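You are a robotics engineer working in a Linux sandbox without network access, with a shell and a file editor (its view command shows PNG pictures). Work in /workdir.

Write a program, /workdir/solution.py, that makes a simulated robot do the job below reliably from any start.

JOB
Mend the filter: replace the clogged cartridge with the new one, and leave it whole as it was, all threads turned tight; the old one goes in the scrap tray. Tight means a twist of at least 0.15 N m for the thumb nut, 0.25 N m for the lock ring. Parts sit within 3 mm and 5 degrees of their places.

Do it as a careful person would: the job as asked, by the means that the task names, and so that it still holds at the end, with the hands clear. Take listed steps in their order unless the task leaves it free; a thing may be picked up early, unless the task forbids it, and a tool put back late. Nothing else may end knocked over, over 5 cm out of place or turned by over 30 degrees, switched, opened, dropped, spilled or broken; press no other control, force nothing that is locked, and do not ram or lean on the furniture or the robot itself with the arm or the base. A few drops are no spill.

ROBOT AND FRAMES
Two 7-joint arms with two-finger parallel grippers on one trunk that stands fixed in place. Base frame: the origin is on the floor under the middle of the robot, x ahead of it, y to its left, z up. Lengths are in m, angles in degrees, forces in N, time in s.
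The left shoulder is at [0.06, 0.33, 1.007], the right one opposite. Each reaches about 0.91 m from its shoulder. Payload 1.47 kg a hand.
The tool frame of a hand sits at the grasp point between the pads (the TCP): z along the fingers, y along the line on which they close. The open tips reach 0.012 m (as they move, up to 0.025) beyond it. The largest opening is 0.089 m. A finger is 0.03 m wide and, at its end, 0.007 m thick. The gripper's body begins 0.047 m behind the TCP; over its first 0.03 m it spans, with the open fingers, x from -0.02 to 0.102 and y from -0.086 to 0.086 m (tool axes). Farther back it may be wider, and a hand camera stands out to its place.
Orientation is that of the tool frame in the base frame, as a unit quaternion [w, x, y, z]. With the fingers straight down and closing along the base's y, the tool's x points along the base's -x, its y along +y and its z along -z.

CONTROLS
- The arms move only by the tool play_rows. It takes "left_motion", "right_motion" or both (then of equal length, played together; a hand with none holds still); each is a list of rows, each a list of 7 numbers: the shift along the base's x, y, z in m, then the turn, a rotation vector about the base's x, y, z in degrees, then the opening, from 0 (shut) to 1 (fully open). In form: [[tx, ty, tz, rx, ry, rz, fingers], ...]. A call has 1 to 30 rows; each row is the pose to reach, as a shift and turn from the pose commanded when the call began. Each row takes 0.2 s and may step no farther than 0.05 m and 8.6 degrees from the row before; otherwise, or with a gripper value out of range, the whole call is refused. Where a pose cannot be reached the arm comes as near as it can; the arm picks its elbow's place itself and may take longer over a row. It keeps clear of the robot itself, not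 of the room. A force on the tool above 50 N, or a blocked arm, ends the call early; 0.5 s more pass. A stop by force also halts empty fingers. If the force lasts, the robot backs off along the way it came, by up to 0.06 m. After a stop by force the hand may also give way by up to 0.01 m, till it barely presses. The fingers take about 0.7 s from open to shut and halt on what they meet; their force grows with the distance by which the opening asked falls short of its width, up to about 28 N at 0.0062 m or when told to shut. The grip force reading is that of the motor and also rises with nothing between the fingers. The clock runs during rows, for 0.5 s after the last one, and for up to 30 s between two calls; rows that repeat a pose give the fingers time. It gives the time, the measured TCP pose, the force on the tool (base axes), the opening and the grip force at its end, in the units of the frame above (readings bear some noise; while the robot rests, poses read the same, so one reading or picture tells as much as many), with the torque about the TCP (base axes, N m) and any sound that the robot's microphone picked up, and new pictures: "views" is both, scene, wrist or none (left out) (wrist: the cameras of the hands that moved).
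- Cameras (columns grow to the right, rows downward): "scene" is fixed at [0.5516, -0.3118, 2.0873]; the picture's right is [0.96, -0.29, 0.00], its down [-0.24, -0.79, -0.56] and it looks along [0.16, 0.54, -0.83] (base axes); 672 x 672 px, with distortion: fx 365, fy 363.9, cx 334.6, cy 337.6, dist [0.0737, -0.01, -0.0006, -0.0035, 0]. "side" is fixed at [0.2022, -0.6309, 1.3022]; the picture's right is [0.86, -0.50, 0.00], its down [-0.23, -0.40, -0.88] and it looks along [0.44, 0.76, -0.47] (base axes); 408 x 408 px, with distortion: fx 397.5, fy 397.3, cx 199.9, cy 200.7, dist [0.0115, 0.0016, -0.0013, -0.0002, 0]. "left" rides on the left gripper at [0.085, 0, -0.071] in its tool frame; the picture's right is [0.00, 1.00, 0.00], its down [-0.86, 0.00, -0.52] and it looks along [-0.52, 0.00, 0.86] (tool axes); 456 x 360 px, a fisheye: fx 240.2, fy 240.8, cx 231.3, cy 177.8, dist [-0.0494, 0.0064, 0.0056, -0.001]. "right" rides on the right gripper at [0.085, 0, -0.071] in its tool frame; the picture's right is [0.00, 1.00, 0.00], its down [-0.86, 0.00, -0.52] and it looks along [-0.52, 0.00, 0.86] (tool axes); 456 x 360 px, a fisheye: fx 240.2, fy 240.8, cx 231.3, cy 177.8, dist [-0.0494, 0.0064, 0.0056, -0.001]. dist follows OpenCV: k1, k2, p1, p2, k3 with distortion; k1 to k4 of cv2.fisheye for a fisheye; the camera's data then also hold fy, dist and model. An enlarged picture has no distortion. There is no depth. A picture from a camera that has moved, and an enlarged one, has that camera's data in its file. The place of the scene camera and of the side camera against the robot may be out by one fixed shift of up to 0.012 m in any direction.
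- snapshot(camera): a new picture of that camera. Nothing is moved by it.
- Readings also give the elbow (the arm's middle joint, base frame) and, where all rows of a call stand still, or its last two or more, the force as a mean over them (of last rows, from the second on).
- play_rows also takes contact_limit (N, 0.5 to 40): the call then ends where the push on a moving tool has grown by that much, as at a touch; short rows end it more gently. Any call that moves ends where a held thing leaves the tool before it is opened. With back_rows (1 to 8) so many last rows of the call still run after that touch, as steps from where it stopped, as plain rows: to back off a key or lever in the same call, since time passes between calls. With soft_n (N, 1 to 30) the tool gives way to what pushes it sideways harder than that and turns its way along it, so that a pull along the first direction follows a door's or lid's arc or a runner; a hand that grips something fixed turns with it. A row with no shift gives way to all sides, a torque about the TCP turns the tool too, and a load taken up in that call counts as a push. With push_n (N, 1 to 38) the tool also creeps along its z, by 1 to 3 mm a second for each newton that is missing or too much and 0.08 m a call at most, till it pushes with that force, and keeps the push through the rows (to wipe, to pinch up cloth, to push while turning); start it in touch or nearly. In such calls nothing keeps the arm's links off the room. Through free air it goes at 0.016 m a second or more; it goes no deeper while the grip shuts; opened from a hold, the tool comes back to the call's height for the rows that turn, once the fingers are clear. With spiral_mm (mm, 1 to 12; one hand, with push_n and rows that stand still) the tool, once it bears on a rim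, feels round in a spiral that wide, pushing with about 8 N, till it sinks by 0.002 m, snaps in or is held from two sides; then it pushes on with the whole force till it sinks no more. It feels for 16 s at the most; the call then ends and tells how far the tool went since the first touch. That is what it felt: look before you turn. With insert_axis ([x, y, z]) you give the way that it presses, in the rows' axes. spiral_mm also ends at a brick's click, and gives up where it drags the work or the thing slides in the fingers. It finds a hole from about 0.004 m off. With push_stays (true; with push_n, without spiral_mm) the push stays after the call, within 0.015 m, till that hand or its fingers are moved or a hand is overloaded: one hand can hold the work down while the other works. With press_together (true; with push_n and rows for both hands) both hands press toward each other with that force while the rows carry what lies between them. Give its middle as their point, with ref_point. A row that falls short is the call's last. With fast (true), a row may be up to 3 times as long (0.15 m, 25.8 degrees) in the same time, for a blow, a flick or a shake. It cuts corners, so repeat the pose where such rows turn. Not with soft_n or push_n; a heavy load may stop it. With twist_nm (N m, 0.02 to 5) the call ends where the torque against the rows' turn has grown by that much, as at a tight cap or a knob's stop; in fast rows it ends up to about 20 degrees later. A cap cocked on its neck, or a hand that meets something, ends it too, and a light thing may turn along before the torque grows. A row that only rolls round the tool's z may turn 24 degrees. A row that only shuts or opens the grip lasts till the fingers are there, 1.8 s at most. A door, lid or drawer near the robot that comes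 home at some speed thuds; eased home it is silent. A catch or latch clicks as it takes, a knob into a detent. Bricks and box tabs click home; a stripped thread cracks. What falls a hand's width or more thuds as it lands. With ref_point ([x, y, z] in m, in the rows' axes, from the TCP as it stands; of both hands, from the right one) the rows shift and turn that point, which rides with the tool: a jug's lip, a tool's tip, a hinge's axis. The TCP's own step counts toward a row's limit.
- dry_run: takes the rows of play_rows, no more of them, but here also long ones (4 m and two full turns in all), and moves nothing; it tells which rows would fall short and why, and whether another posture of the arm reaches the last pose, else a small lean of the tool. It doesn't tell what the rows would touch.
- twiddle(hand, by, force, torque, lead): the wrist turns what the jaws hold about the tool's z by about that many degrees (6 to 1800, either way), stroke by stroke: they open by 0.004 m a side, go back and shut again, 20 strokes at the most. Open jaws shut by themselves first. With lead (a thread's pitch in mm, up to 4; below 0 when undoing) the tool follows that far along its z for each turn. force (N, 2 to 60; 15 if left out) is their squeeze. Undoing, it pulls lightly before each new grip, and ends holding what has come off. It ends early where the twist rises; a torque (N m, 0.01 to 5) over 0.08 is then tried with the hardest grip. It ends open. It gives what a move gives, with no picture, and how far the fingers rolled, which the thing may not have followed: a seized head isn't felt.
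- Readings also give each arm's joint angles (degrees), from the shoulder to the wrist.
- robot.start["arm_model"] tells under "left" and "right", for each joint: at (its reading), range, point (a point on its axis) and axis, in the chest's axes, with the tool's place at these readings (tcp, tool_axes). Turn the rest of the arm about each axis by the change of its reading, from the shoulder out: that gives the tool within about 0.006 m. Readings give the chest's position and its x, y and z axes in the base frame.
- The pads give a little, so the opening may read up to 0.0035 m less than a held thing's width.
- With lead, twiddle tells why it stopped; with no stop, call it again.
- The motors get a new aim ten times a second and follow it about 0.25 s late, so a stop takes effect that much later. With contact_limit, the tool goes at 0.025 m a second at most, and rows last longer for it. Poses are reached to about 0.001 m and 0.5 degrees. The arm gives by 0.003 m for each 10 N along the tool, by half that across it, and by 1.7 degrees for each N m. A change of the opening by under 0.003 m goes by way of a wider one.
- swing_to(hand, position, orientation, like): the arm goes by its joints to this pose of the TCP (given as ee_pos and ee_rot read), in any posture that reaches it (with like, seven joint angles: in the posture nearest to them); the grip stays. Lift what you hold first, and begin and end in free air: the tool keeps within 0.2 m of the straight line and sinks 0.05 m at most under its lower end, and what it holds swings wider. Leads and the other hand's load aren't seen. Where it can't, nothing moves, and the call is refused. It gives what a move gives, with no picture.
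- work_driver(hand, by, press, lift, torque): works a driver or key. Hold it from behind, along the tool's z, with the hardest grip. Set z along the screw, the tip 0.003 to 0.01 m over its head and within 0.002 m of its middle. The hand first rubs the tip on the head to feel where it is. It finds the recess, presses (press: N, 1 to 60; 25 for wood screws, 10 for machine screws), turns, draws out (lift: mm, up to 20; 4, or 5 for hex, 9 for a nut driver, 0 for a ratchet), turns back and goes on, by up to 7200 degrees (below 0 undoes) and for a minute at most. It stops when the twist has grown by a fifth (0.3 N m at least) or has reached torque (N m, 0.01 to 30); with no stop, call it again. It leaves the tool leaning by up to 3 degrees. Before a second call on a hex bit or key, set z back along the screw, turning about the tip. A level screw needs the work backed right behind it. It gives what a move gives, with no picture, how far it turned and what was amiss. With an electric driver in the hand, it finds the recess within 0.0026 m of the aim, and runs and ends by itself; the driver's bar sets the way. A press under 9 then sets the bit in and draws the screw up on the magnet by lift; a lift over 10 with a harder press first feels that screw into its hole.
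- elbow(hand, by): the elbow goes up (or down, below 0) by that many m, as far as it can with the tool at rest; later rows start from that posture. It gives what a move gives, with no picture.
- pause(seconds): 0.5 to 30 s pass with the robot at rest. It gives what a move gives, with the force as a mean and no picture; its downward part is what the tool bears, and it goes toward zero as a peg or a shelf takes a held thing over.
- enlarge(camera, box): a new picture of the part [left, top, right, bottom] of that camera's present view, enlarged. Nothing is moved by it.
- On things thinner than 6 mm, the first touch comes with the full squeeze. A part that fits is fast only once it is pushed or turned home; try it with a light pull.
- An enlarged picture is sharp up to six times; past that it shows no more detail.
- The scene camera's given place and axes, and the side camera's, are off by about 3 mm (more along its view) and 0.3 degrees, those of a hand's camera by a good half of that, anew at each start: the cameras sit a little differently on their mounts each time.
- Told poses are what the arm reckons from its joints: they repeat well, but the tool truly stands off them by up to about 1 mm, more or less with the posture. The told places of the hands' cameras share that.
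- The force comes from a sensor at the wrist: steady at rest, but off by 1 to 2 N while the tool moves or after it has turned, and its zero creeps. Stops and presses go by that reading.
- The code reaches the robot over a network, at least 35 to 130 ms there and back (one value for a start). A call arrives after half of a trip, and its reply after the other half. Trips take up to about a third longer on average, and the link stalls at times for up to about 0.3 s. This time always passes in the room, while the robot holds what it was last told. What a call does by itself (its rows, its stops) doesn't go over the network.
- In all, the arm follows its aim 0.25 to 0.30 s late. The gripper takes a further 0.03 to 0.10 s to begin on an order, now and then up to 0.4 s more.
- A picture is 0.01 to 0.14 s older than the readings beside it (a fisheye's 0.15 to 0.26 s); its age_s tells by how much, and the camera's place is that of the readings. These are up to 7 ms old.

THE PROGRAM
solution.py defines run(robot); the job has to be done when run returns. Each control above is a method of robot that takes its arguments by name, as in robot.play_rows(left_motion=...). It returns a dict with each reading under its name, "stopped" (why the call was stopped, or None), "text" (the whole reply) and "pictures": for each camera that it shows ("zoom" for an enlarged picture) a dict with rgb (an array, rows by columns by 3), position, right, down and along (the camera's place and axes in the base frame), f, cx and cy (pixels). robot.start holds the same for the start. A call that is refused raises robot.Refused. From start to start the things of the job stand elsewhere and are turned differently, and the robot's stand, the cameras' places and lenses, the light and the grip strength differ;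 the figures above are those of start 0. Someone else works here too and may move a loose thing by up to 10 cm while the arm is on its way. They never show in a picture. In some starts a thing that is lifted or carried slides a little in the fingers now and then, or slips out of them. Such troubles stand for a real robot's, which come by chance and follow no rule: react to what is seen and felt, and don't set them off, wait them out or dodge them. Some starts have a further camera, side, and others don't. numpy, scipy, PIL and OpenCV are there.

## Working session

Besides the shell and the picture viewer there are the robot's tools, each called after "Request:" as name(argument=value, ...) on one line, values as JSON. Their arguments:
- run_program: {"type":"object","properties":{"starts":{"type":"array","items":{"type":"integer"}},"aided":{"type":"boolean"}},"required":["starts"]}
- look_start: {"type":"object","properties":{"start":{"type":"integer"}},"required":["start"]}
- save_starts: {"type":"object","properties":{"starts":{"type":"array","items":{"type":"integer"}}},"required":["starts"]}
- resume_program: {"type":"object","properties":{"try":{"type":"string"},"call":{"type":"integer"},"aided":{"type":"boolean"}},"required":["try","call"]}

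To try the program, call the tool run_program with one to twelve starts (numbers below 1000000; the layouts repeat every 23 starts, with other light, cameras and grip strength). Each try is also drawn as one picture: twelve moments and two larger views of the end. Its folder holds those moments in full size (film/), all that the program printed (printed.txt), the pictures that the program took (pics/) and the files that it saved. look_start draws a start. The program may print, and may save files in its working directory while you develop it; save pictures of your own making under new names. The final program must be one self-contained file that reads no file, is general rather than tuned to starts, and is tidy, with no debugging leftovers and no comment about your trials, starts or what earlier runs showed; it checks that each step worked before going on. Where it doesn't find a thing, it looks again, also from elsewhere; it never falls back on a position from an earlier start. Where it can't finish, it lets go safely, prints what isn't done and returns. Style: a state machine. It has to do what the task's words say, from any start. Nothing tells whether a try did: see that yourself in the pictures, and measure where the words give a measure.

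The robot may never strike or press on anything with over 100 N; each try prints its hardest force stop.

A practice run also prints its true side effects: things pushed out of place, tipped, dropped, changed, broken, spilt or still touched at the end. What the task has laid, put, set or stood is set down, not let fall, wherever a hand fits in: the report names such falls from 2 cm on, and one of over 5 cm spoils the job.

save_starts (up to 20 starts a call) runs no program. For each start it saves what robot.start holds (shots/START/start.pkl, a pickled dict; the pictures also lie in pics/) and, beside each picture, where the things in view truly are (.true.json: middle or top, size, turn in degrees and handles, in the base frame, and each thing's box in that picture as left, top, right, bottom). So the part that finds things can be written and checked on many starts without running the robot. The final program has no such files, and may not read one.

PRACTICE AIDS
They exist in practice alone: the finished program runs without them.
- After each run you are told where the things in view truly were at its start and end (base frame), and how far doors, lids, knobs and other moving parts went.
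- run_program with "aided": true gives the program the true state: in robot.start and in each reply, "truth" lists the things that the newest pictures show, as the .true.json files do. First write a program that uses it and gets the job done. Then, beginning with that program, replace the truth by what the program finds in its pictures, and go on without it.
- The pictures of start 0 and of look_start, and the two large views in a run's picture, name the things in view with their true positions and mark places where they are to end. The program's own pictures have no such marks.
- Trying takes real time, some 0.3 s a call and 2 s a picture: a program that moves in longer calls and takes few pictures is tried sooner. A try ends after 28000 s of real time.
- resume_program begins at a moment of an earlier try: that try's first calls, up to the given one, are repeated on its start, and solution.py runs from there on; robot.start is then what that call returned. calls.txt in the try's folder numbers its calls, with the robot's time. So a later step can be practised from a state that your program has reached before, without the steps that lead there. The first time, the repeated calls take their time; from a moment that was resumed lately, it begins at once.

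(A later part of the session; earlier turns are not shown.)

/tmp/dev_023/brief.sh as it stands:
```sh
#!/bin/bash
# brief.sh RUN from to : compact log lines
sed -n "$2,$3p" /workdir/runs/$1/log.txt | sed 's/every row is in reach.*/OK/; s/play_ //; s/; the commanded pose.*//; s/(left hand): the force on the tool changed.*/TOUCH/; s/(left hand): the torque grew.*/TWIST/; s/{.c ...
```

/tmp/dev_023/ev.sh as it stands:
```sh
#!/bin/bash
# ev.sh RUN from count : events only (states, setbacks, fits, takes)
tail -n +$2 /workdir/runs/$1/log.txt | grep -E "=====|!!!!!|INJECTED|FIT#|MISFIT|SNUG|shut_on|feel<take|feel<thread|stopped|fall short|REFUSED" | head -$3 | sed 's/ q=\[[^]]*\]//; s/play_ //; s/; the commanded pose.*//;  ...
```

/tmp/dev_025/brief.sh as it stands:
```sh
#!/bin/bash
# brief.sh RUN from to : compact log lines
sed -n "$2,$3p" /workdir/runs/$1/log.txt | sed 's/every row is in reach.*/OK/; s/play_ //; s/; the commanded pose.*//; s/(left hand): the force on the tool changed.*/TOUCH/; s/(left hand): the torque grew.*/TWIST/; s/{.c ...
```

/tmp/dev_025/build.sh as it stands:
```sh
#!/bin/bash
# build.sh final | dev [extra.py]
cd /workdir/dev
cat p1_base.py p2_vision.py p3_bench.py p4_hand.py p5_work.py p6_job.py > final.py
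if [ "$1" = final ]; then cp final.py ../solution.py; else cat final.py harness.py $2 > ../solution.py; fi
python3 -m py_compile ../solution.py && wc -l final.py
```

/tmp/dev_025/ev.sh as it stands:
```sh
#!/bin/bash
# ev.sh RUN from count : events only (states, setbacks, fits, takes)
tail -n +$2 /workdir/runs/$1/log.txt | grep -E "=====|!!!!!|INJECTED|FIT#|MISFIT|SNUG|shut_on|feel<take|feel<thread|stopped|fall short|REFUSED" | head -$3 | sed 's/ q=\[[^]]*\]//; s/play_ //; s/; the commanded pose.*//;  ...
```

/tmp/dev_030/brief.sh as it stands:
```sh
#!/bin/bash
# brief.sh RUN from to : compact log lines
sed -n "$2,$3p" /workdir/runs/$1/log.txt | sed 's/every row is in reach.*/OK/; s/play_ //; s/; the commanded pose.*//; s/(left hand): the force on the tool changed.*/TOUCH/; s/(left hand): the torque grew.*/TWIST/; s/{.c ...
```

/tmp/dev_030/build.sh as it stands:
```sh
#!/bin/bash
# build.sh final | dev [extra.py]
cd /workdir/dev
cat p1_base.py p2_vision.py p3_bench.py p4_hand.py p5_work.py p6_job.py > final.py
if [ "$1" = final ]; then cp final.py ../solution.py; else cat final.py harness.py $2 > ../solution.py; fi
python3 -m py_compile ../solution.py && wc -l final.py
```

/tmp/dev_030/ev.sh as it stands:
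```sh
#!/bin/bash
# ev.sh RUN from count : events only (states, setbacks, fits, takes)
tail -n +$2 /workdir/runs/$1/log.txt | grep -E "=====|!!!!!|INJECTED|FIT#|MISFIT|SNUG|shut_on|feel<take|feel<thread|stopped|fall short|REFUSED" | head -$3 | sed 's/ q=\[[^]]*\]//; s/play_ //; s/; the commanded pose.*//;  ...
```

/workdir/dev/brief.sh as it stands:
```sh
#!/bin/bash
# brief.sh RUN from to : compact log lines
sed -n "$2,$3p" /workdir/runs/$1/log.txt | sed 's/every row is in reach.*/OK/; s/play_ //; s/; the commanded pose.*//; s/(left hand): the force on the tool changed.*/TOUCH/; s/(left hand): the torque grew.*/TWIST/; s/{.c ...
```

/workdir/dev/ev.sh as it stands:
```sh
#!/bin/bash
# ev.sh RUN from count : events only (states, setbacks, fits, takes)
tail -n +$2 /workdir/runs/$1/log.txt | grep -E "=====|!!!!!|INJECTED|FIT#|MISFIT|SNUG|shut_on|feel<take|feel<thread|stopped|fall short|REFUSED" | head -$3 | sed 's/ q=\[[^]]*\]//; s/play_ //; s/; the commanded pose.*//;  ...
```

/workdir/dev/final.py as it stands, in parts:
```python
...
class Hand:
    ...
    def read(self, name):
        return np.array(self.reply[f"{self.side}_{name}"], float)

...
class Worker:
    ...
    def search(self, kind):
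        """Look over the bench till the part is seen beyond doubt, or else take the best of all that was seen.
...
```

```bash
cd /workdir; n=$(grep -n "REFUSED" runs/032_start83/log.txt | head -1 | cut -d: -f1); W=250 dev/brief.sh 032_start83 $((n-14)) $((n+12)) q; echo; n=$(grep -n "INJECTED DROP fit_nut" runs/032_start88/log.txt | cut -d: -f1); W=200 dev/brief.sh 032_start88 $((n-3)) $((n+22))
```

```text
358 move<take_from_bench<pick<thread_on t=670.4 p=[0.6174,0.1732,0.8433] h=30.3 a=30.0 F=[-1.3,0.8,-1.0] Tz=-0.18 w=0.0394 q=[21,24,9,121,-98,52,139]
359 feel<take<take_from_bench<pick t=673.6 p=[0.618,0.1737,0.7878] h=30.3 a=30.0 F=[0.4,-0.2,0.0] Tz=0.05 w=0.0394 q=[22,32,8,119,-103,53,146]
360 set_opening<shut_on<take<take_from_bench t=674.6 p=[0.618,0.1738,0.7876] h=30.2 a=30.0 F=[0.4,-0.3,0.0] Tz=0.08 w=0.0248 q=[22,32,8,119,-103,53,146]
361 feel<lift<dropping<thread_on t=676.2 p=[0.6174,0.1737,0.803] h=30.2 a=30.0 F=[0.0,0.2,-0.6] Tz=-0.03 w=0.0248 q=[21,30,9,120,-102,53,144]
362 move<lift<dropping<thread_on t=679.2 p=[0.6176,0.1737,0.9659] h=30.2 a=30.0 F=[0.0,0.3,-0.7] Tz=-0.04 w=0.0248 q=[19,9,11,122,-84,50,120]
363 dry_r reaches<choose<park<put_on OK
364 move<set_down<park<put_on t=684.5 p=[0.5869,0.0661,0.7995] h=-26.3 a=30.0 F=[0.2,0.2,0.9] Tz=-0.02 w=0.0248 q=[-22,38,47,125,-168,33,143]
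365 feel<set_down<park<put_on t=687.3 p=[0.5869,0.0663,0.7754] h=-26.4 a=30.0 F=[0.0,0.2,1.0] Tz=-0.02 w=0.0248 q=[-21,42,46,125,-170,36,142] stopped in row 11 TOUCH
366 set_opening<release<set_down<park t=688.3 p=[0.5869,0.0663,0.7753] h=-26.4 a=30.0 F=[0.4,0.0,0.3] Tz=-0.02 w=0.0428 q=[-21,42,46,125,-170,36,142]
367 move<set_down<park<put_on t=689.7 p=[0.5864,0.0665,0.8307] h=-26.4 a=30.0 F=[0.4,-0.1,0.1] Tz=-0.01 w=0.0428 q=[-25,33,50,126,-165,29,143]
368 enlar look<sight<set_down<park 
      FIT#65 thumb nut c=[0.6001 0.0596 0.7552] tilt=0 hd=0 score=0.76 moved=0.4 true=[0.601,0.06,0.755] tilt 0 err=[-0.9 -0.4  0.2] 0.1s
369 dry_r reaches<withdraw<go_aloft<unwind OK
370 move<withdraw<go_aloft<unwind t=693.2 p=[0.5075,0.1065,1.0301] h=-26.7 a=30.1 F=[0.2,0.0,0.2] Tz=-0.01 w=0.0428 q=[-123,18,143,135,-136,1,124]
REFUSED swing_to it found no way there; nothing moved {'hand': 'left','position': [0.53,0.18,1.12],'orientation': [0.0,0.9659258262890682,0.0,0.2588190451025208],'like': [15,-20,0,100,0,50,15]}
371 swing swing<go_aloft<clear_hand<attempt t=697.2 p=[0.5299,0.1802,1.1199] h=-0.1 a=60.1 F=[0.9,-0.4,-0.9] Tz=0.02 w=0.0428 q=[30,-18,-8,121,-18,50,30]
===== fit_nut t 697.2 call 371
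372 dry_r reaches<choose<take_from_bench<pick OK
373 set_opening<take_from_bench<pick<thread_on t=698.7 p=[0.5298,0.1797,1.1199] h=-0.1 a=60.1 F=[0.5,-0.5,-0.8] Tz=0.02 w=0.0394 q=[30,-18,-7,121,-18,50,30]
374 move<take_from_bench<pick<thread_on t=702.3 p=[0.5994,0.0596,0.8316] h=-26.3 a=90.1 F=[1.2,-1.0,-0.5] Tz=-0.01 w=0.0394 q=[31,34,-6,93,4,54,-2]
375 enlar look<sight<take_from_bench<pick 
      FIT#66 thumb nut c=[0.6004 0.0602 0.7552] tilt=0 hd=0 score=0.74 moved=0.6 true=[0.601,0.06,0.755] tilt 0 err=[-0.6  0.2  0.2] 0.1s
376 move<take_from_bench<pick<thread_on t=703.5 p=[0.6011,0.0602,0.831] h=-26.8 a=90.1 F=[1.1,-0.7,-0.4] Tz=0.0 w=0.0394 q=[31,34,-6,92,4,54,-3]
377 feel<take<take_from_bench<pick t=706.7 p=[0.6005,0.0605,0.7762] h=-26.8 a=90.1 F=[0.3,0.0,0.2] Tz=0.0 w=0.0394 q=[31,39,-5,94,4,47,-3]
378 set_opening<shut_on<take<take_from_bench t=707.7 p=[0.6004,0.0603,0.7764] h=-26.8 a=90.1 F=[0.3,0.5,0.2] Tz=0.0 w=0.0248 q=[31,39,-5,94,4,47,-3]
379 enlar look<thread_on<put_on<fit_nut 
      FIT#67 thumb nut c=[0.6006 0.0606 0.7549] tilt=0 hd=0 score=0.74 moved=0.4 true=[0.601,0.06,0.755] tilt 0 err=[-0.4  0.6 -0.1] 0.1s

344 move<lift<dropping<thread_on t=641.9 p=[0.62,0.3982,0.9666] h=7.1 a=90.0 F=[0.3,0.2,-0.1] Tz=0.0 w=0.0232
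345 dry_r reaches<dropping<thread_on<put_on OK
346 move<dropping<thread_on<put_on t=648.5 p=[0.6208,0.1961,0.8566] h=-107.2 a=90.1 F=[1.3,0.6,-0.4] Tz=0.01 w=0.0232
      INJECTED DROP fit_nut [0.6207 0.1961 0.8565]
347 set_opening<dropping<thread_on<put_on t=649.5 p=[0.6207,0.1961,0.8565] h=-107.2 a=90.1 F=[1.2,0.5,0.1] Tz=0.01 w=0.0352
348 pause dropping<thread_on<put_on<fit_nut t=651.0 p=[0.6207,0.1961,0.8565] h=-107.2 a=90.1 F=[1.3,0.6,0.2] Tz=0.01 w=0.0352 heard: thud,thud
349 set_opening<dropping<thread_on<put_on t=652.0 p=[0.6207,0.1961,0.8565] h=-107.2 a=90.1 F=[1.3,0.5,0.3] Tz=0.01 w=0.0
!!!!! fit_nut Setback the thumb nut slipped out
350 set_opening<release<clear_hand<attempt t=653.0 p=[0.6207,0.1961,0.8565] h=-107.2 a=90.1 F=[1.4,0.4,0.2] Tz=0.01 w=0.018
351 move<is_seated<clear_hand<attempt t=654.8 p=[0.621,0.1958,0.9593] h=-107.2 a=90.1 F=[1.6,0.6,0.0] Tz=0.02 w=0.018
352 move<misfit<_mis<is_seated t=658.7 p=[0.623,0.1554,0.9593] h=-17.4 a=90.0 F=[-0.1,0.0,-0.3] Tz=0.01 w=0.018
353 set_opening<misfit<_mis<is_seated t=659.7 p=[0.623,0.1554,0.9592] h=-17.4 a=90.0 F=[0.1,0.0,-0.3] Tz=0.0 w=0.0108
354 feel<misfit<_mis<is_seated t=661.3 p=[0.6226,0.1554,0.9398] h=-17.4 a=90.0 F=[0.0,0.5,0.3] Tz=0.0 w=0.0108
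355 feel<misfit<_mis<is_seated t=663.7 p=[0.6229,0.1554,0.9244] h=-17.4 a=90.1 F=[0.0,0.0,-0.3] Tz=-0.01 w=0.0108
356 move<misfit<_mis<is_seated t=664.7 p=[0.6226,0.1551,0.9594] h=-17.2 a=90.0 F=[0.2,-0.1,-0.3] Tz=-0.01 w=0.0108
      MISFIT thumb nut -10.1
357 dry_r reaches<withdraw<go_aloft<clear_hand OK
358 move<withdraw<go_aloft<clear_hand t=667.0 p=[0.5369,0.1816,1.0294] h=-17.4 a=90.0 F=[0.1,-0.1,-0.4] Tz=0.01 w=0.0108
359 swing swing<go_aloft<clear_hand<attempt t=668.6 p=[0.5299,0.18,1.1204] h=0.1 a=59.9 F=[-0.4,-0.8,-0.8] Tz=0.06 w=0.0108
===== fit_nut t 668.6 call 359
360 swing swing<go_aloft<overview<candidates t=669.4 p=[0.5299,0.18,1.1202] h=0.1 a=59.9 F=[-0.3,-0.7,-0.5] Tz=0.04 w=0.0108
361 set_opening<overview<candidates<search t=670.7 p=[0.53,0.18,1.1203] h=0.1 a=59.9 F=[0.3,-0.6,-0.5] Tz=0.04 w=0.0888
362 snaps snapshot<overview<candidates<search 
363 swing swing<go_aloft<overview<candidates t=673.0 p=[0.58,0.42,1.1201] h=-0.2 a=59.9 F=[-0.2,-0.3,-0.2] Tz=0.03 w=0.0888
364 snaps snapshot<overview<candidates<search 
365 enlar look<candidates<search<whereabouts 
```

```bash
cd /workdir; n=$(grep -n "INJECTED DROP fit_nut" runs/032_start91/log.txt | cut -d: -f1); dev/ev.sh 032_start91 $n 70; grep -c "unwind" runs/032_*/log.txt
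```

```text
INJECTED DROP fit_nut [0.6355 0.2768 0.8565]
!!!!! fit_nut Setback the thumb nut slipped out
MISFIT thumb nut -9.8
===== fit_nut t 681.8 call 349
FIT#54 thumb nut c=[0.6901 0.3175 0.7552] tilt=0 hd=0 score=0.70 true=[0.692,0.319,0.755] tilt 180
FIT#55 thumb nut c=[0.687  0.3093 0.7613] tilt=90 hd=79 score=0.37 true=[0.692,0.319,0.755] tilt 180
FIT#56 thumb nut c=[0.6906 0.3186 0.7621] tilt=39 hd=-127 score=0.70 true=[0.692,0.319,0.755] tilt 180
FIT#57 thumb nut c=[0.6914 0.3183 0.7552] tilt=0 hd=0 score=0.72 true=[0.692,0.319,0.755] tilt 180
FIT#58 thumb nut c=[0.6908 0.3196 0.7552] tilt=180 hd=0 score=0.73 true=[0.692,0.319,0.755] tilt 180
362 feel<take p=[0.6909,0.3282,0.78] h=88.9 a=120.2 w=0.0396
363 set_opening<shut_on p=[0.691,0.3282,0.7802] h=88.9 a=120.2 w=0.024
!!!!! fit_nut Setback the thumb nut slipped out
===== fit_nut t 710.6 call 368
FIT#59 thumb nut c=[0.6889 0.3181 0.7552] tilt=0 hd=0 score=0.71 true=[0.691,0.319,0.755] tilt 180
FIT#60 thumb nut c=[0.6913 0.3205 0.7615] tilt=94 hd=46 score=0.43 true=[0.691,0.319,0.755] tilt 180
FIT#61 thumb nut c=[0.6891 0.3186 0.7591] tilt=22 hd=-126 score=0.77 true=[0.691,0.319,0.755] tilt 180
FIT#62 thumb nut c=[0.6902 0.3188 0.7552] tilt=0 hd=0 score=0.70 true=[0.691,0.319,0.755] tilt 180
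FIT#63 thumb nut c=[0.6899 0.32   0.7552] tilt=180 hd=0 score=0.75 true=[0.691,0.319,0.755] tilt 180
381 feel<take p=[0.6901,0.3294,0.7798] h=88.9 a=120.1 w=0.04
382 set_opening<shut_on p=[0.6903,0.3294,0.7803] h=88.9 a=120.1 w=0.0232
388 feel<set_down p=[0.5759,0.3774,0.7746] h=5.3 a=30.0 w=0.0232 stopped in row 10 TOUCH
FIT#64 thumb nut c=[0.5989 0.3793 0.761 ] tilt=90 hd=6 score=0.76 true=[0.599,0.38,0.761] tilt 90
===== fit_nut t 755.8 call 394
FIT#65 thumb nut c=[0.599  0.3789 0.7609] tilt=90 hd=6 score=0.79 true=[0.599,0.38,0.761] tilt 90
400 feel<take p=[0.6049,0.3792,0.7795] h=5.8 a=110.1 w=0.0404
401 set_opening<shut_on p=[0.6049,0.3793,0.7795] h=5.8 a=110.1 w=0.0232
406 feel<set_down p=[0.6225,0.3972,0.7739] h=6.8 a=27.1 w=0.0232 stopped in row 11 TOUCH
FIT#66 thumb nut c=[0.6398 0.3989 0.7552] tilt=0 hd=0 score=0.81 true=[0.64,0.399,0.755] tilt 0
===== fit_nut t 787.7 call 412
FIT#67 thumb nut c=[0.6396 0.3988 0.7552] tilt=0 hd=0 score=0.79 true=[0.64,0.399,0.755] tilt 0
418 feel<take p=[0.6395,0.399,0.7765] h=6.5 a=90.1 w=0.04
419 set_opening<shut_on p=[0.6396,0.399,0.7767] h=7.0 a=90.1 w=0.0232
FIT#68 thumb nut c=[0.6401 0.3986 0.7552] tilt=0 hd=0 score=0.66 true=[0.64,0.399,0.755] tilt 0
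FIT#69 end disc c=[0.6289 0.2367 0.8937] tilt=0 hd=0 score=0.56 true=[0.629,0.237,0.893] tilt 180
FIT#70 rod's tip c=[0.6284 0.2365 0.9102] tilt=0 hd=0 score=0.74 true=[0.629,0.237,0.829] tilt 0
FIT#71 thumb nut c=[0.6071 0.2398 0.9455] tilt=0 hd=0 score=0.61 true=[0.605,0.24,0.942] tilt 0
426 move<set_down p=[0.6791,0.4,0.8014] h=6.7 a=90.2 w=0.0 heard: thud stopped in row 27 (left hand): the held thing left the tool
!!!!! fit_nut Setback the thumb nut slipped out
===== fit_nut t 821.1 call 431
FIT#72 thumb nut c=[0.6788 0.3986 0.7552] tilt=0 hd=0 score=0.80 true=[0.68,0.4,0.755] tilt 0
FIT#73 thumb nut c=[0.6817 0.4012 0.7614] tilt=91 hd=42 score=0.41 true=[0.68,0.4,0.755] tilt 0
FIT#74 thumb nut c=[0.6793 0.3976 0.7591] tilt=16 hd=-153 score=0.57 true=[0.68,0.4,0.755] tilt 0
FIT#75 thumb nut c=[0.6799 0.3993 0.7552] tilt=0 hd=0 score=0.80 true=[0.68,0.4,0.755] tilt 0
441 feel<take p=[0.6797,0.3996,0.7765] h=6.3 a=90.0 w=0.04
442 set_opening<shut_on p=[0.6798,0.3997,0.7766] h=6.3 a=90.0 w=0.0232
FIT#76 thumb nut c=[0.6804 0.399  0.7551] tilt=0 hd=0 score=0.67 true=[0.68,0.4,0.755] tilt 0
446 move<thread_on p=[0.6271,0.2893,0.9665] h=-4.4 a=89.9 w=0.0 heard: thud stopped in row 12 (left hand): the held thing left the tool
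!!!!! fit_nut Setback the thumb nut slipped out
MISFIT thumb nut -9.6
===== fit_nut t 859.7 call 457
FIT#77 thumb nut c=[0.6537 0.3432 0.7552] tilt=0 hd=0 score=0.77 true=[0.655,0.345,0.755] tilt 0
FIT#78 thumb nut c=[0.6436 0.3329 0.7615] tilt=87 hd=105 score=0.41 true=[0.655,0.345,0.755] tilt 0
FIT#79 thumb nut c=[0.6541 0.344  0.759 ] tilt=22 hd=-120 score=0.75 true=[0.655,0.345,0.755] tilt 0
FIT#80 thumb nut c=[0.6542 0.3452 0.7552] tilt=0 hd=0 score=0.80 true=[0.655,0.345,0.755] tilt 0
467 feel<take p=[0.654,0.3445,0.7763] h=61.2 a=89.7 w=0.0404
468 set_opening<shut_on p=[0.6543,0.345,0.7767] h=61.2 a=90.3 w=0.0248
FIT#81 thumb nut c=[0.6543 0.3457 0.7552] tilt=0 hd=0 score=0.76 true=[0.655,0.346,0.755] tilt 0
FIT#82 end disc c=[0.6291 0.2366 0.8937] tilt=0 hd=0 score=0.54 true=[0.629,0.237,0.893] tilt 180
FIT#83 rod's tip c=[0.6286 0.2363 0.9102] tilt=0 hd=0 score=0.79 true=[0.629,0.237,0.829] tilt 0
FIT#84 thumb nut c=[0.6049 0.2393 0.9453] tilt=0 hd=0 score=0.73 true=[0.605,0.24,0.945] tilt 1
476 feel<lower_on p=[0.6284,0.237,0.9332] h=-9.2 a=90.3 w=0.0248 stopped in row 8 TOUCH
===== tighten_nut t 888.4 call 476
481 set_opening<shut_on p=[0.6291,0.2365,0.9329] h=125.7 a=90.5 w=0.0248
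485 set_opening<shut_on p=[0.6288,0.237,0.932] h=125.7 a=90.3 w=0.0248
489 set_opening<shut_on p=[0.6292,0.2366,0.9316] h=125.7 a=90.2 w=0.0248
493 set_opening<shut_on p=[0.6288,0.2368,0.9306] h=125.4 a=90.5 w=0.0248
497 set_opening<shut_on p=[0.6287,0.2364,0.9295] h=125.4 a=90.4 w=0.0244
501 set_opening<shut_on p=[0.6288,0.2365,0.929] h=125.7 a=90.4 w=0.0244
505 set_opening<shut_on p=[0.6289,0.2364,0.9277] h=125.7 a=90.0 w=0.0244
509 set_opening<shut_on p=[0.6286,0.2367,0.9264] h=125.7 a=90.4 w=0.0244
runs/032_start83/log.txt:11
runs/032_start86/log.txt:0
runs/032_start87/log.txt:3
runs/032_start88/log.txt:9
runs/032_start90/log.txt:9
runs/032_start91/log.txt:15
```

```bash
cd /workdir; dev/build.sh final; cmp solution.py dev/final.py && echo same; awk 'length>120' solution.py | wc -l
```

```text
1816 final.py
same
0
```

Request:
run_program(starts=[115,117,118,119,120,121,122,123,124,125,126,127], aided=false)

```text
start 115: the program ran to its end; ended at 794 s after 436 calls; force stops 0; side effects: none; picture: runs/033_start115/film.png
truly, at the start (base frame, m): filter head middle [0.687, 0.11, 0.829], turned -45.0 degrees; new cartridge middle [0.727, 0.393, 0.756], turned 175.0 degrees; end disc middle [0.687, 0.11, 0.893], turned -45.0 degrees; filter dome middle [0.687, 0.11, 0.866], turned -45.0 degrees; thumb nut middle [0.687, 0.11, 0.904], turned -45.0 degrees; lock ring middle [0.687, 0.11, 0.81], turned -45.0 degrees; clogged cartridge middle [0.687, 0.11, 0.852], turned -45.0 degrees; filter scrap top [0.65, -0.213, 0.753], turned -96.0 degrees
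truly, at the end (base frame, m): filter head middle [0.687, 0.111, 0.829], turned -45.0 degrees; new cartridge middle [0.687, 0.111, 0.852], turned -37.0 degrees; end disc middle [0.687, 0.111, 0.893], turned -47.0 degrees; filter dome middle [0.687, 0.111, 0.866], turned -45.0 degrees; thumb nut middle [0.687, 0.111, 0.904], turned 76.0 degrees; lock ring middle [0.687, 0.111, 0.81], turned 23.0 degrees; clogged cartridge middle [0.652, -0.213, 0.789], turned -39.0 degrees; filter scrap top [0.65, -0.213, 0.753], turned -96.0 degrees; filter board middle [0.677, 0.025, 0.744], turned -96.0 degrees
The thumb nut was turned with 0.33 N m.
The lock ring was turned with 0.36 N m.
The filter is mended.

start 117: the program ran to its end; ended at 744 s after 364 calls; force stops 0; side effects: none; picture: runs/033_start117/film.png
truly, at the start (base frame, m): filter head middle [0.721, 0.27, 0.829], turned -90.0 degrees; new cartridge middle [0.669, 0.421, 0.785], turned 98.0 degrees; end disc middle [0.721, 0.27, 0.893], turned -90.0 degrees; filter dome middle [0.721, 0.27, 0.866], turned -90.0 degrees; thumb nut middle [0.721, 0.27, 0.904], turned -90.0 degrees; lock ring middle [0.721, 0.27, 0.81], turned -90.0 degrees; clogged cartridge middle [0.721, 0.27, 0.852], turned -90.0 degrees; filter scrap top [0.757, -0.013, 0.753], turned -87.0 degrees
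truly, at the end (base frame, m): filter head middle [0.721, 0.27, 0.829], turned -90.0 degrees; new cartridge middle [0.721, 0.27, 0.852], turned 84.0 degrees; end disc middle [0.721, 0.27, 0.893], turned -75.0 degrees; filter dome middle [0.721, 0.27, 0.866], turned -90.0 degrees; thumb nut middle [0.721, 0.27, 0.904], turned 73.0 degrees; lock ring middle [0.721, 0.27, 0.81], turned -27.0 degrees; clogged cartridge middle [0.759, -0.013, 0.789], turned -96.0 degrees; filter scrap top [0.757, -0.013, 0.753], turned -87.0 degrees; filter board middle [0.745, 0.227, 0.744], turned -87.0 degrees
The thumb nut was turned with 0.37 N m.
The lock ring was turned with 0.52 N m.
The filter is mended.

start 118: the program ran to its end; ended at 886 s after 476 calls; force stops 0; side effects: none; picture: runs/033_start118/film.png
truly, at the start (base frame, m): filter head middle [0.723, 0.149, 0.829], turned -51.0 degrees; new cartridge middle [0.668, 0.277, 0.785], turned -175.0 degrees; end disc middle [0.723, 0.149, 0.893], turned -51.0 degrees; filter dome middle [0.723, 0.149, 0.866], turned -51.0 degrees; thumb nut middle [0.723, 0.149, 0.904], turned -51.0 degrees; lock ring middle [0.723, 0.149, 0.81], turned -51.0 degrees; clogged cartridge middle [0.723, 0.149, 0.852], turned -51.0 degrees; filter scrap top [0.707, -0.202, 0.753], turned -88.0 degrees
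truly, at the end (base frame, m): filter head middle [0.723, 0.15, 0.829], turned -51.0 degrees; new cartridge middle [0.723, 0.15, 0.852], turned 174.0 degrees; end disc middle [0.722, 0.15, 0.893], turned 172.0 degrees; filter dome middle [0.723, 0.15, 0.866], turned -51.0 degrees; thumb nut middle [0.723, 0.15, 0.904], turned 170.0 degrees; lock ring middle [0.723, 0.15, 0.81], turned -19.0 degrees; clogged cartridge middle [0.71, -0.202, 0.789], turned -61.0 degrees; filter scrap top [0.707, -0.202, 0.753], turned -88.0 degrees; filter board middle [0.698, 0.038, 0.744], turned -88.0 degrees
The thumb nut was turned with 0.35 N m.
The lock ring was turned with 0.04 N m.
The lock ring was turned with 0.36 N m.
The filter is mended.

start 119: the program ran to its end; ended at 687 s after 360 calls; force stops 0; side effects: none; picture: runs/033_start119/film.png
truly, at the start (base frame, m): filter head middle [0.701, 0.115, 0.829], turned -100.0 degrees; new cartridge middle [0.665, 0.37, 0.785], turned -143.0 degrees; end disc middle [0.701, 0.115, 0.893], turned -100.0 degrees; filter dome middle [0.701, 0.115, 0.866], turned -100.0 degrees; thumb nut middle [0.701, 0.115, 0.904], turned -100.0 degrees; lock ring middle [0.701, 0.115, 0.81], turned -100.0 degrees; clogged cartridge middle [0.701, 0.115, 0.852], turned -100.0 degrees; filter scrap top [0.666, -0.169, 0.753], turned -95.0 degrees; scrap tray middle [0.666, -0.169, 0.764], turned -95.0 degrees
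truly, at the end (base frame, m): filter head middle [0.702, 0.116, 0.829], turned -100.0 degrees; new cartridge middle [0.702, 0.116, 0.852], turned -165.0 degrees; end disc middle [0.702, 0.116, 0.893], turned -119.0 degrees; filter dome middle [0.701, 0.116, 0.866], turned -98.0 degrees; thumb nut middle [0.702, 0.116, 0.904], turned 123.0 degrees; lock ring middle [0.702, 0.116, 0.81], turned -33.0 degrees; clogged cartridge middle [0.668, -0.169, 0.789], turned -105.0 degrees; filter scrap top [0.666, -0.169, 0.753], turned -95.0 degrees; filter board middle [0.685, 0.071, 0.744], turned -95.0 degrees
The thumb nut was turned with 0.37 N m.
The lock ring was turned with 0.69 N m.
The filter is mended.

start 120: the program ran to its end; ended at 697 s after 364 calls; force stops 0; side effects: none; picture: runs/033_start120/film.png
truly, at the start (base frame, m): filter head middle [0.702, 0.219, 0.829], turned -87.0 degrees; new cartridge middle [0.671, 0.366, 0.785], turned 106.0 degrees; end disc middle [0.702, 0.219, 0.893], turned -87.0 degrees; filter dome middle [0.702, 0.219, 0.866], turned -87.0 degrees; thumb nut middle [0.702, 0.219, 0.904], turned -87.0 degrees; lock ring middle [0.702, 0.219, 0.81], turned -87.0 degrees; clogged cartridge middle [0.702, 0.219, 0.852], turned -87.0 degrees; filter scrap top [0.722, -0.082, 0.753], turned -84.0 degrees
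truly, at the end (base frame, m): filter head middle [0.702, 0.219, 0.829], turned -87.0 degrees; new cartridge middle [0.702, 0.219, 0.852], turned 93.0 degrees; end disc middle [0.702, 0.219, 0.893], turned -88.0 degrees; filter dome middle [0.703, 0.219, 0.866], turned -88.0 degrees; thumb nut middle [0.702, 0.219, 0.904], turned 129.0 degrees; lock ring middle [0.702, 0.219, 0.81], turned -26.0 degrees; clogged cartridge middle [0.723, -0.082, 0.789], turned -79.0 degrees; filter scrap top [0.722, -0.082, 0.753], turned -84.0 degrees; filter board middle [0.697, 0.157, 0.744], turned -84.0 degrees
The thumb nut was turned with 0.38 N m.
The lock ring was turned with 0.53 N m.
The filter is mended.

start 121: the program ran to its end; ended at 718 s after 381 calls; force stops 0; side effects: none; picture: runs/033_start121/film.png
truly, at the start (base frame, m): filter head middle [0.645, 0.184, 0.829], turned -61.0 degrees; new cartridge middle [0.609, 0.337, 0.785], turned 170.0 degrees; end disc middle [0.645, 0.184, 0.893], turned -61.0 degrees; filter dome middle [0.645, 0.184, 0.866], turned -61.0 degrees; thumb nut middle [0.645, 0.184, 0.904], turned -61.0 degrees; lock ring middle [0.645, 0.184, 0.81], turned -61.0 degrees; clogged cartridge middle [0.645, 0.184, 0.852], turned -61.0 degrees; filter scrap top [0.694, -0.104, 0.753], turned -84.0 degrees
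truly, at the end (base frame, m): filter head middle [0.646, 0.183, 0.829], turned -61.0 degrees; new cartridge middle [0.646, 0.183, 0.852], turned 155.0 degrees; end disc middle [0.646, 0.184, 0.893], turned -62.0 degrees; filter dome middle [0.646, 0.184, 0.866], turned -61.0 degrees; thumb nut middle [0.646, 0.183, 0.904], turned 58.0 degrees; lock ring middle [0.646, 0.183, 0.81], turned 0.0 degrees; clogged cartridge middle [0.696, -0.104, 0.789], turned -51.0 degrees; filter scrap top [0.694, -0.104, 0.753], turned -84.0 degrees; filter board middle [0.668, 0.134, 0.744], turned -84.0 degrees
The thumb nut was turned with 0.33 N m.
The lock ring was turned with 0.73 N m.
The filter is mended.

start 122: the program ran to its end; ended at 713 s after 368 calls; force stops 0; side effects: none; picture: runs/033_start122/film.png
truly, at the start (base frame, m): filter head middle [0.682, 0.116, 0.829], turned -113.0 degrees; new cartridge middle [0.824, 0.217, 0.785], turned -139.0 degrees; end disc middle [0.682, 0.116, 0.893], turned -113.0 degrees; filter dome middle [0.682, 0.116, 0.866], turned -113.0 degrees; thumb nut middle [0.682, 0.116, 0.904], turned -113.0 degrees; lock ring middle [0.682, 0.116, 0.81], turned -113.0 degrees; clogged cartridge middle [0.682, 0.116, 0.852], turned -113.0 degrees; filter scrap top [0.723, -0.16, 0.753], turned -86.0 degrees
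truly, at the end (base frame, m): filter head middle [0.681, 0.116, 0.829], turned -113.0 degrees; new cartridge middle [0.681, 0.116, 0.852], turned -150.0 degrees; end disc middle [0.681, 0.117, 0.893], turned -115.0 degrees; filter dome middle [0.682, 0.116, 0.866], turned -113.0 degrees; thumb nut middle [0.681, 0.116, 0.904], turned -96.0 degrees; lock ring middle [0.681, 0.116, 0.81], turned -52.0 degrees; clogged cartridge middle [0.725, -0.161, 0.789], turned -115.0 degrees; filter scrap top [0.723, -0.16, 0.753], turned -86.0 degrees; filter board middle [0.707, 0.079, 0.744], turned -86.0 degrees
The thumb nut was turned with 0.40 N m.
The lock ring was turned with 0.58 N m.
The filter is mended.

start 123: the program ran to its end; ended at 746 s after 369 calls; force stops 0; side effects: none; picture: runs/033_start123/film.png
truly, at the start (base frame, m): filter head middle [0.667, 0.122, 0.829], turned -88.0 degrees; new cartridge middle [0.721, 0.459, 0.785], turned -6.0 degrees; end disc middle [0.667, 0.122, 0.893], turned -88.0 degrees; filter dome middle [0.667, 0.122, 0.866], turned -88.0 degrees; thumb nut middle [0.667, 0.122, 0.904], turned -88.0 degrees; lock ring middle [0.667, 0.122, 0.81], turned -88.0 degrees; clogged cartridge middle [0.667, 0.122, 0.852], turned -88.0 degrees; filter scrap top [0.681, -0.078, 0.753], turned -96.0 degrees
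truly, at the end (base frame, m): filter head middle [0.669, 0.121, 0.829], turned -88.0 degrees; new cartridge middle [0.669, 0.121, 0.852], turned -38.0 degrees; end disc middle [0.668, 0.122, 0.893], turned -129.0 degrees; filter dome middle [0.669, 0.122, 0.866], turned -89.0 degrees; thumb nut middle [0.669, 0.121, 0.904], turned 31.0 degrees; lock ring middle [0.669, 0.121, 0.81], turned -27.0 degrees; clogged cartridge middle [0.684, -0.078, 0.789], turned -103.0 degrees; filter scrap top [0.682, -0.079, 0.753], turned -96.0 degrees; filter board middle [0.709, 0.16, 0.744], turned -96.0 degrees
The thumb nut was turned with 0.39 N m.
The lock ring was turned with 0.72 N m.
The filter is mended.

start 124: the program ran to its end; ended at 761 s after 397 calls; force stops 0; side effects: none; picture: runs/033_start124/film.png
truly, at the start (base frame, m): filter head middle [0.705, 0.248, 0.829], turned -106.0 degrees; new cartridge middle [0.598, 0.39, 0.785], turned -157.0 degrees; end disc middle [0.705, 0.248, 0.893], turned -106.0 degrees; filter dome middle [0.705, 0.248, 0.866], turned -106.0 degrees; thumb nut middle [0.705, 0.248, 0.904], turned -106.0 degrees; lock ring middle [0.705, 0.248, 0.81], turned -106.0 degrees; clogged cartridge middle [0.705, 0.248, 0.852], turned -106.0 degrees; filter scrap top [0.683, 0.036, 0.753], turned -89.0 degrees; filter board middle [0.678, 0.276, 0.744], turned -89.0 degrees
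truly, at the end (base frame, m): filter head middle [0.708, 0.247, 0.829], turned -107.0 degrees; new cartridge middle [0.708, 0.247, 0.852], turned -172.0 degrees; end disc middle [0.708, 0.247, 0.893], turned -110.0 degrees; filter dome middle [0.707, 0.247, 0.866], turned -109.0 degrees; thumb nut middle [0.708, 0.247, 0.904], turned -5.0 degrees; lock ring middle [0.708, 0.247, 0.81], turned -29.0 degrees; clogged cartridge middle [0.686, 0.034, 0.789], turned -109.0 degrees; filter scrap top [0.684, 0.036, 0.753], turned -89.0 degrees; filter board middle [0.679, 0.276, 0.744], turned -89.0 degrees; scrap tray middle [0.684, 0.036, 0.764], turned -89.0 degrees
UNDO_RING: it found no way there; nothing moved
The thumb nut was turned with 0.33 N m.
The lock ring was turned with 0.97 N m.
The filter is mended.

start 125: the program ran to its end; ended at 746 s after 367 calls; force stops 0; side effects: none; picture: runs/033_start125/film.png
truly, at the start (base frame, m): filter head middle [0.724, 0.284, 0.829], turned -114.0 degrees; new cartridge middle [0.69, 0.444, 0.785], turned 100.0 degrees; end disc middle [0.724, 0.284, 0.893], turned -114.0 degrees; filter dome middle [0.724, 0.284, 0.866], turned -114.0 degrees; thumb nut middle [0.724, 0.284, 0.904], turned -114.0 degrees; lock ring middle [0.724, 0.284, 0.81], turned -114.0 degrees; clogged cartridge middle [0.724, 0.284, 0.852], turned -114.0 degrees; filter scrap top [0.689, -0.044, 0.753], turned -94.0 degrees; scrap tray middle [0.689, -0.044, 0.764], turned -94.0 degrees
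truly, at the end (base frame, m): filter head middle [0.723, 0.286, 0.829], turned -114.0 degrees; new cartridge middle [0.723, 0.285, 0.852], turned 85.0 degrees; end disc middle [0.724, 0.286, 0.893], turned -130.0 degrees; filter dome middle [0.724, 0.286, 0.866], turned -114.0 degrees; thumb nut middle [0.723, 0.286, 0.904], turned 1.0 degrees; lock ring middle [0.723, 0.286, 0.81], turned -52.0 degrees; clogged cartridge middle [0.69, -0.045, 0.789], turned -125.0 degrees; filter scrap top [0.689, -0.044, 0.753], turned -94.0 degrees; filter board middle [0.707, 0.195, 0.744], turned -94.0 degrees
The thumb nut was turned with 0.35 N m.
The lock ring was turned with 0.66 N m.
The filter is mended.

start 126: the program ran to its end; ended at 716 s after 365 calls; force stops 0; side effects: none; picture: runs/033_start126/film.png
truly, at the start (base frame, m): filter head middle [0.671, 0.224, 0.829], turned -113.0 degrees; new cartridge middle [0.706, 0.029, 0.785], turned -53.0 degrees; end disc middle [0.671, 0.224, 0.893], turned -113.0 degrees; filter dome middle [0.671, 0.224, 0.866], turned -113.0 degrees; thumb nut middle [0.671, 0.224, 0.904], turned -113.0 degrees; lock ring middle [0.671, 0.224, 0.81], turned -113.0 degrees; clogged cartridge middle [0.671, 0.224, 0.852], turned -113.0 degrees; filter scrap top [0.664, -0.12, 0.753], turned -95.0 degrees; scrap tray middle [0.664, -0.12, 0.764], turned -95.0 degrees
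truly, at the end (base frame, m): filter head middle [0.673, 0.222, 0.829], turned -113.0 degrees; new cartridge middle [0.674, 0.222, 0.852], turned -39.0 degrees; end disc middle [0.673, 0.222, 0.893], turned -158.0 degrees; filter dome middle [0.674, 0.222, 0.866], turned -113.0 degrees; thumb nut middle [0.673, 0.222, 0.904], turned -6.0 degrees; lock ring middle [0.673, 0.222, 0.81], turned -52.0 degrees; clogged cartridge middle [0.668, -0.123, 0.789], turned -111.0 degrees; filter scrap top [0.665, -0.121, 0.753], turned -96.0 degrees; filter board middle [0.688, 0.118, 0.744], turned -96.0 degrees
The thumb nut was turned with 0.37 N m.
The lock ring was turned with 0.68 N m.
The filter is mended.

start 127: the program ran to its end; ended at 752 s after 374 calls; force stops 0; side effects: none; picture: runs/033_start127/film.png
truly, at the start (base frame, m): filter head middle [0.65, 0.168, 0.829], turned -126.0 degrees; new cartridge middle [0.716, 0.502, 0.785], turned -134.0 degrees; end disc middle [0.65, 0.168, 0.893], turned -126.0 degrees; filter dome middle [0.65, 0.168, 0.866], turned -126.0 degrees; thumb nut middle [0.65, 0.168, 0.904], turned -126.0 degrees; lock ring middle [0.65, 0.168, 0.81], turned -126.0 degrees; clogged cartridge middle [0.65, 0.168, 0.852], turned -126.0 degrees; filter scrap top [0.666, -0.04, 0.753], turned -92.0 degrees; scrap tray middle [0.666, -0.04, 0.764], turned -92.0 degrees; filter board middle [0.676, 0.199, 0.744], turned -92.0 degrees
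truly, at the end (base frame, m): filter head middle [0.649, 0.17, 0.829], turned -126.0 degrees; new cartridge middle [0.649, 0.169, 0.852], turned 113.0 degrees; end disc middle [0.649, 0.17, 0.893], turned 129.0 degrees; filter dome middle [0.65, 0.17, 0.866], turned -126.0 degrees; thumb nut middle [0.649, 0.17, 0.904], turned -10.0 degrees; lock ring middle [0.649, 0.17, 0.81], turned -68.0 degrees; clogged cartridge middle [0.667, -0.04, 0.789], turned -112.0 degrees; filter scrap top [0.666, -0.04, 0.753], turned -92.0 degrees; filter board middle [0.676, 0.2, 0.744], turned -92.0 degrees; scrap tray middle [0.666, -0.04, 0.764], turned -92.0 degrees
The thumb nut was turned with 0.34 N m.
The lock ring was turned with 0.56 N m.
The filter is mended.
```

```bash
cd /workdir; cp solution.py dev/good_033.py; mkdir -p /tmp/dev_033; cp dev/p?_*.py /tmp/dev_033/; ls runs/033_start118; tail -32 runs/033_start118/calls.txt | cut -c1-220
```

```text
calls.txt
film
film.png
pics
printed.txt
solution.py
445 836.7 s play_rows
446 838.0 s play_rows
447 839.2 s play_rows
448 840.5 s play_rows
449 841.7 s play_rows
450 843.0 s play_rows
451 844.1 s play_rows
452 847.5 s play_rows
453 849.1 s play_rows
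454 852.3 s play_rows
455 853.6 s play_rows
456 854.8 s play_rows
457 856.1 s play_rows
458 857.4 s play_rows
459 858.6 s play_rows
460 859.9 s play_rows
461 861.1 s play_rows
462 862.4 s play_rows
463 863.7 s play_rows
464 867.1 s play_rows
465 870.5 s swing_to
466 873.0 s play_rows
467 874.5 s play_rows
468 876.1 s play_rows
469 878.0 s play_rows
470 879.2 s play_rows
471 879.3 s dry_run
472 882.1 s play_rows
473 883.6 s swing_to
474 885.3 s play_rows
475 885.4 s snapshot
476 885.5 s enlarge
```

View /workdir/runs/033_start118/film.png

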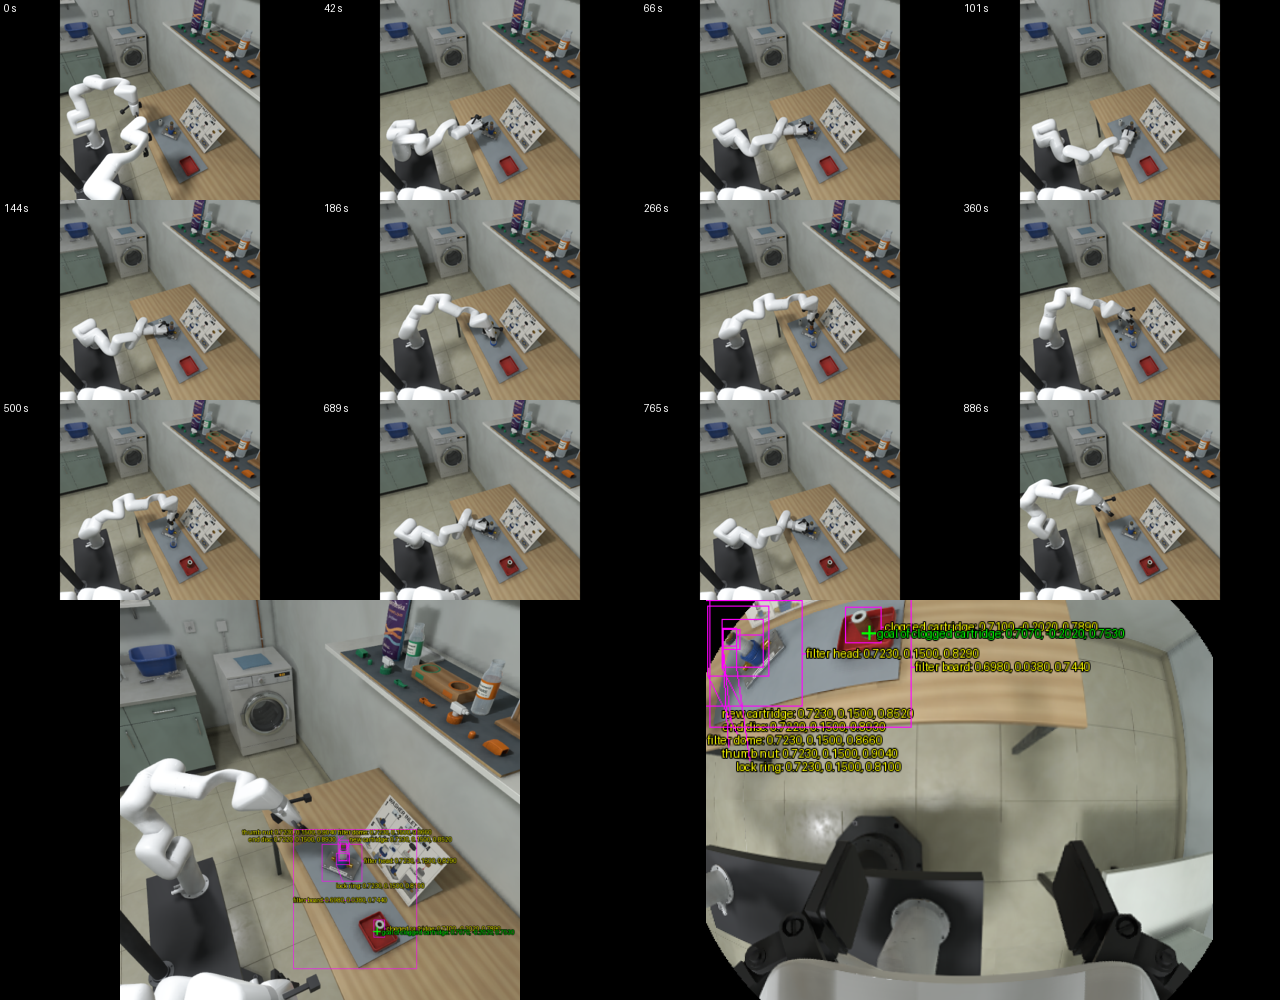

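```bash
cd /workdir; python3 - <<'E'
import re,glob
for f in sorted(glob.glob('runs/0[12][0-9]_*/log.txt')):
    if int(f[5:8])<17: continue
    T=open(f).read()
    if '===== tighten_ring' not in T: continue
    L=T.split('===== tighten_ring')[-1].split('=====')[0].split('\n')
    rel=[];seq=[]
    for l in L:
        m=re.search(r'h=([-\d.]+) .*F=\[([^\]]*)\] Tz=([-\d.]+)',l)
        if not m: continue
        if 'release' in l: rel.append(float(m.group(3)))
        if 'snug' in l or '_sn' in l: seq.append(('R' if 'release' in l else '')+m.group(3))
    print(f[5:-8],'zero',' '.join(f'{x:.2f}' for x in rel[::2]),'| snug',' '.join(seq[-16:]))
E
```

```text
018_start16 zero -0.02 0.03 0.04 0.04 -0.01 | snug 0.4 0.44 0.61 R0.02
018_start51 zero 0.01 -0.03 -0.02 -0.03 -0.02 | snug 0.32 0.41 0.34 0.73 R-0.03
019_start60 zero 0.14 0.10 0.05 0.09 0.15 | snug -0.13 -0.02 -0.04 0.0 0.12 0.16 0.0 0.14 0.0 0.01 0.09 0.08 -0.01 0.05 0.56 R0.16
019_start61 zero 0.45 0.41 0.42 0.42 0.32 | snug 0.38 0.42 0.45 R0.42 0.25 0.25 0.28 0.24 0.35 0.5 0.56 R0.32 0.32 0.29 0.55 R-0.05
019_start62 zero -0.04 -0.01 -0.04 -0.01 -0.05 | snug 0.26 0.32 0.41 0.49 0.54 R-0.01
019_start64 zero -0.15 -0.13 -0.13 -0.12 -0.16 | snug 0.34 0.41 0.56 R0.04
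019_start65 zero -0.02 0.04 0.05 0.10 0.06 | snug 0.43 0.49 0.62 R0.03
019_start70 zero -0.08 -0.05 -0.01 -0.07 -0.07 | snug 0.3 0.34 0.47 0.55 R-0.03
023_start72 zero -0.05 -0.04 -0.04 -0.03 -0.03 | snug 0.22 0.28 0.51 0.63 R-0.04
023_start74 zero 0.14 0.03 0.05 0.01 0.11 | snug 0.26 0.19 0.18 0.11 0.24 0.21 0.2 0.07 0.15 0.16 0.08 0.16 0.22 0.44 0.63 R0.03
023_start75 zero -0.23 -0.23 -0.19 -0.23 -0.26 | snug 0.3 0.49 0.6 R-0.06
023_start76 zero -0.01 0.05 -0.02 0.05 0.00 | snug 0.28 0.35 0.36 0.51 0.69 R0.05
023_start77 zero -0.09 -0.11 -0.11 -0.09 -0.12 | snug 0.22 0.42 0.35 0.45 0.41 0.6 R-0.12
023_start78 zero 0.07 0.07 0.12 0.09 0.08 | snug 0.33 0.38 0.54 R-0.03
023_start80 zero 0.01 -0.04 0.03 0.00 0.00 | snug 0.28 0.41 0.46 0.55 R0.01
023_start82 zero 0.01 -0.03 -0.03 0.00 0.00 | snug 0.31 0.39 0.35 0.32 0.46 0.56 R0.02
```

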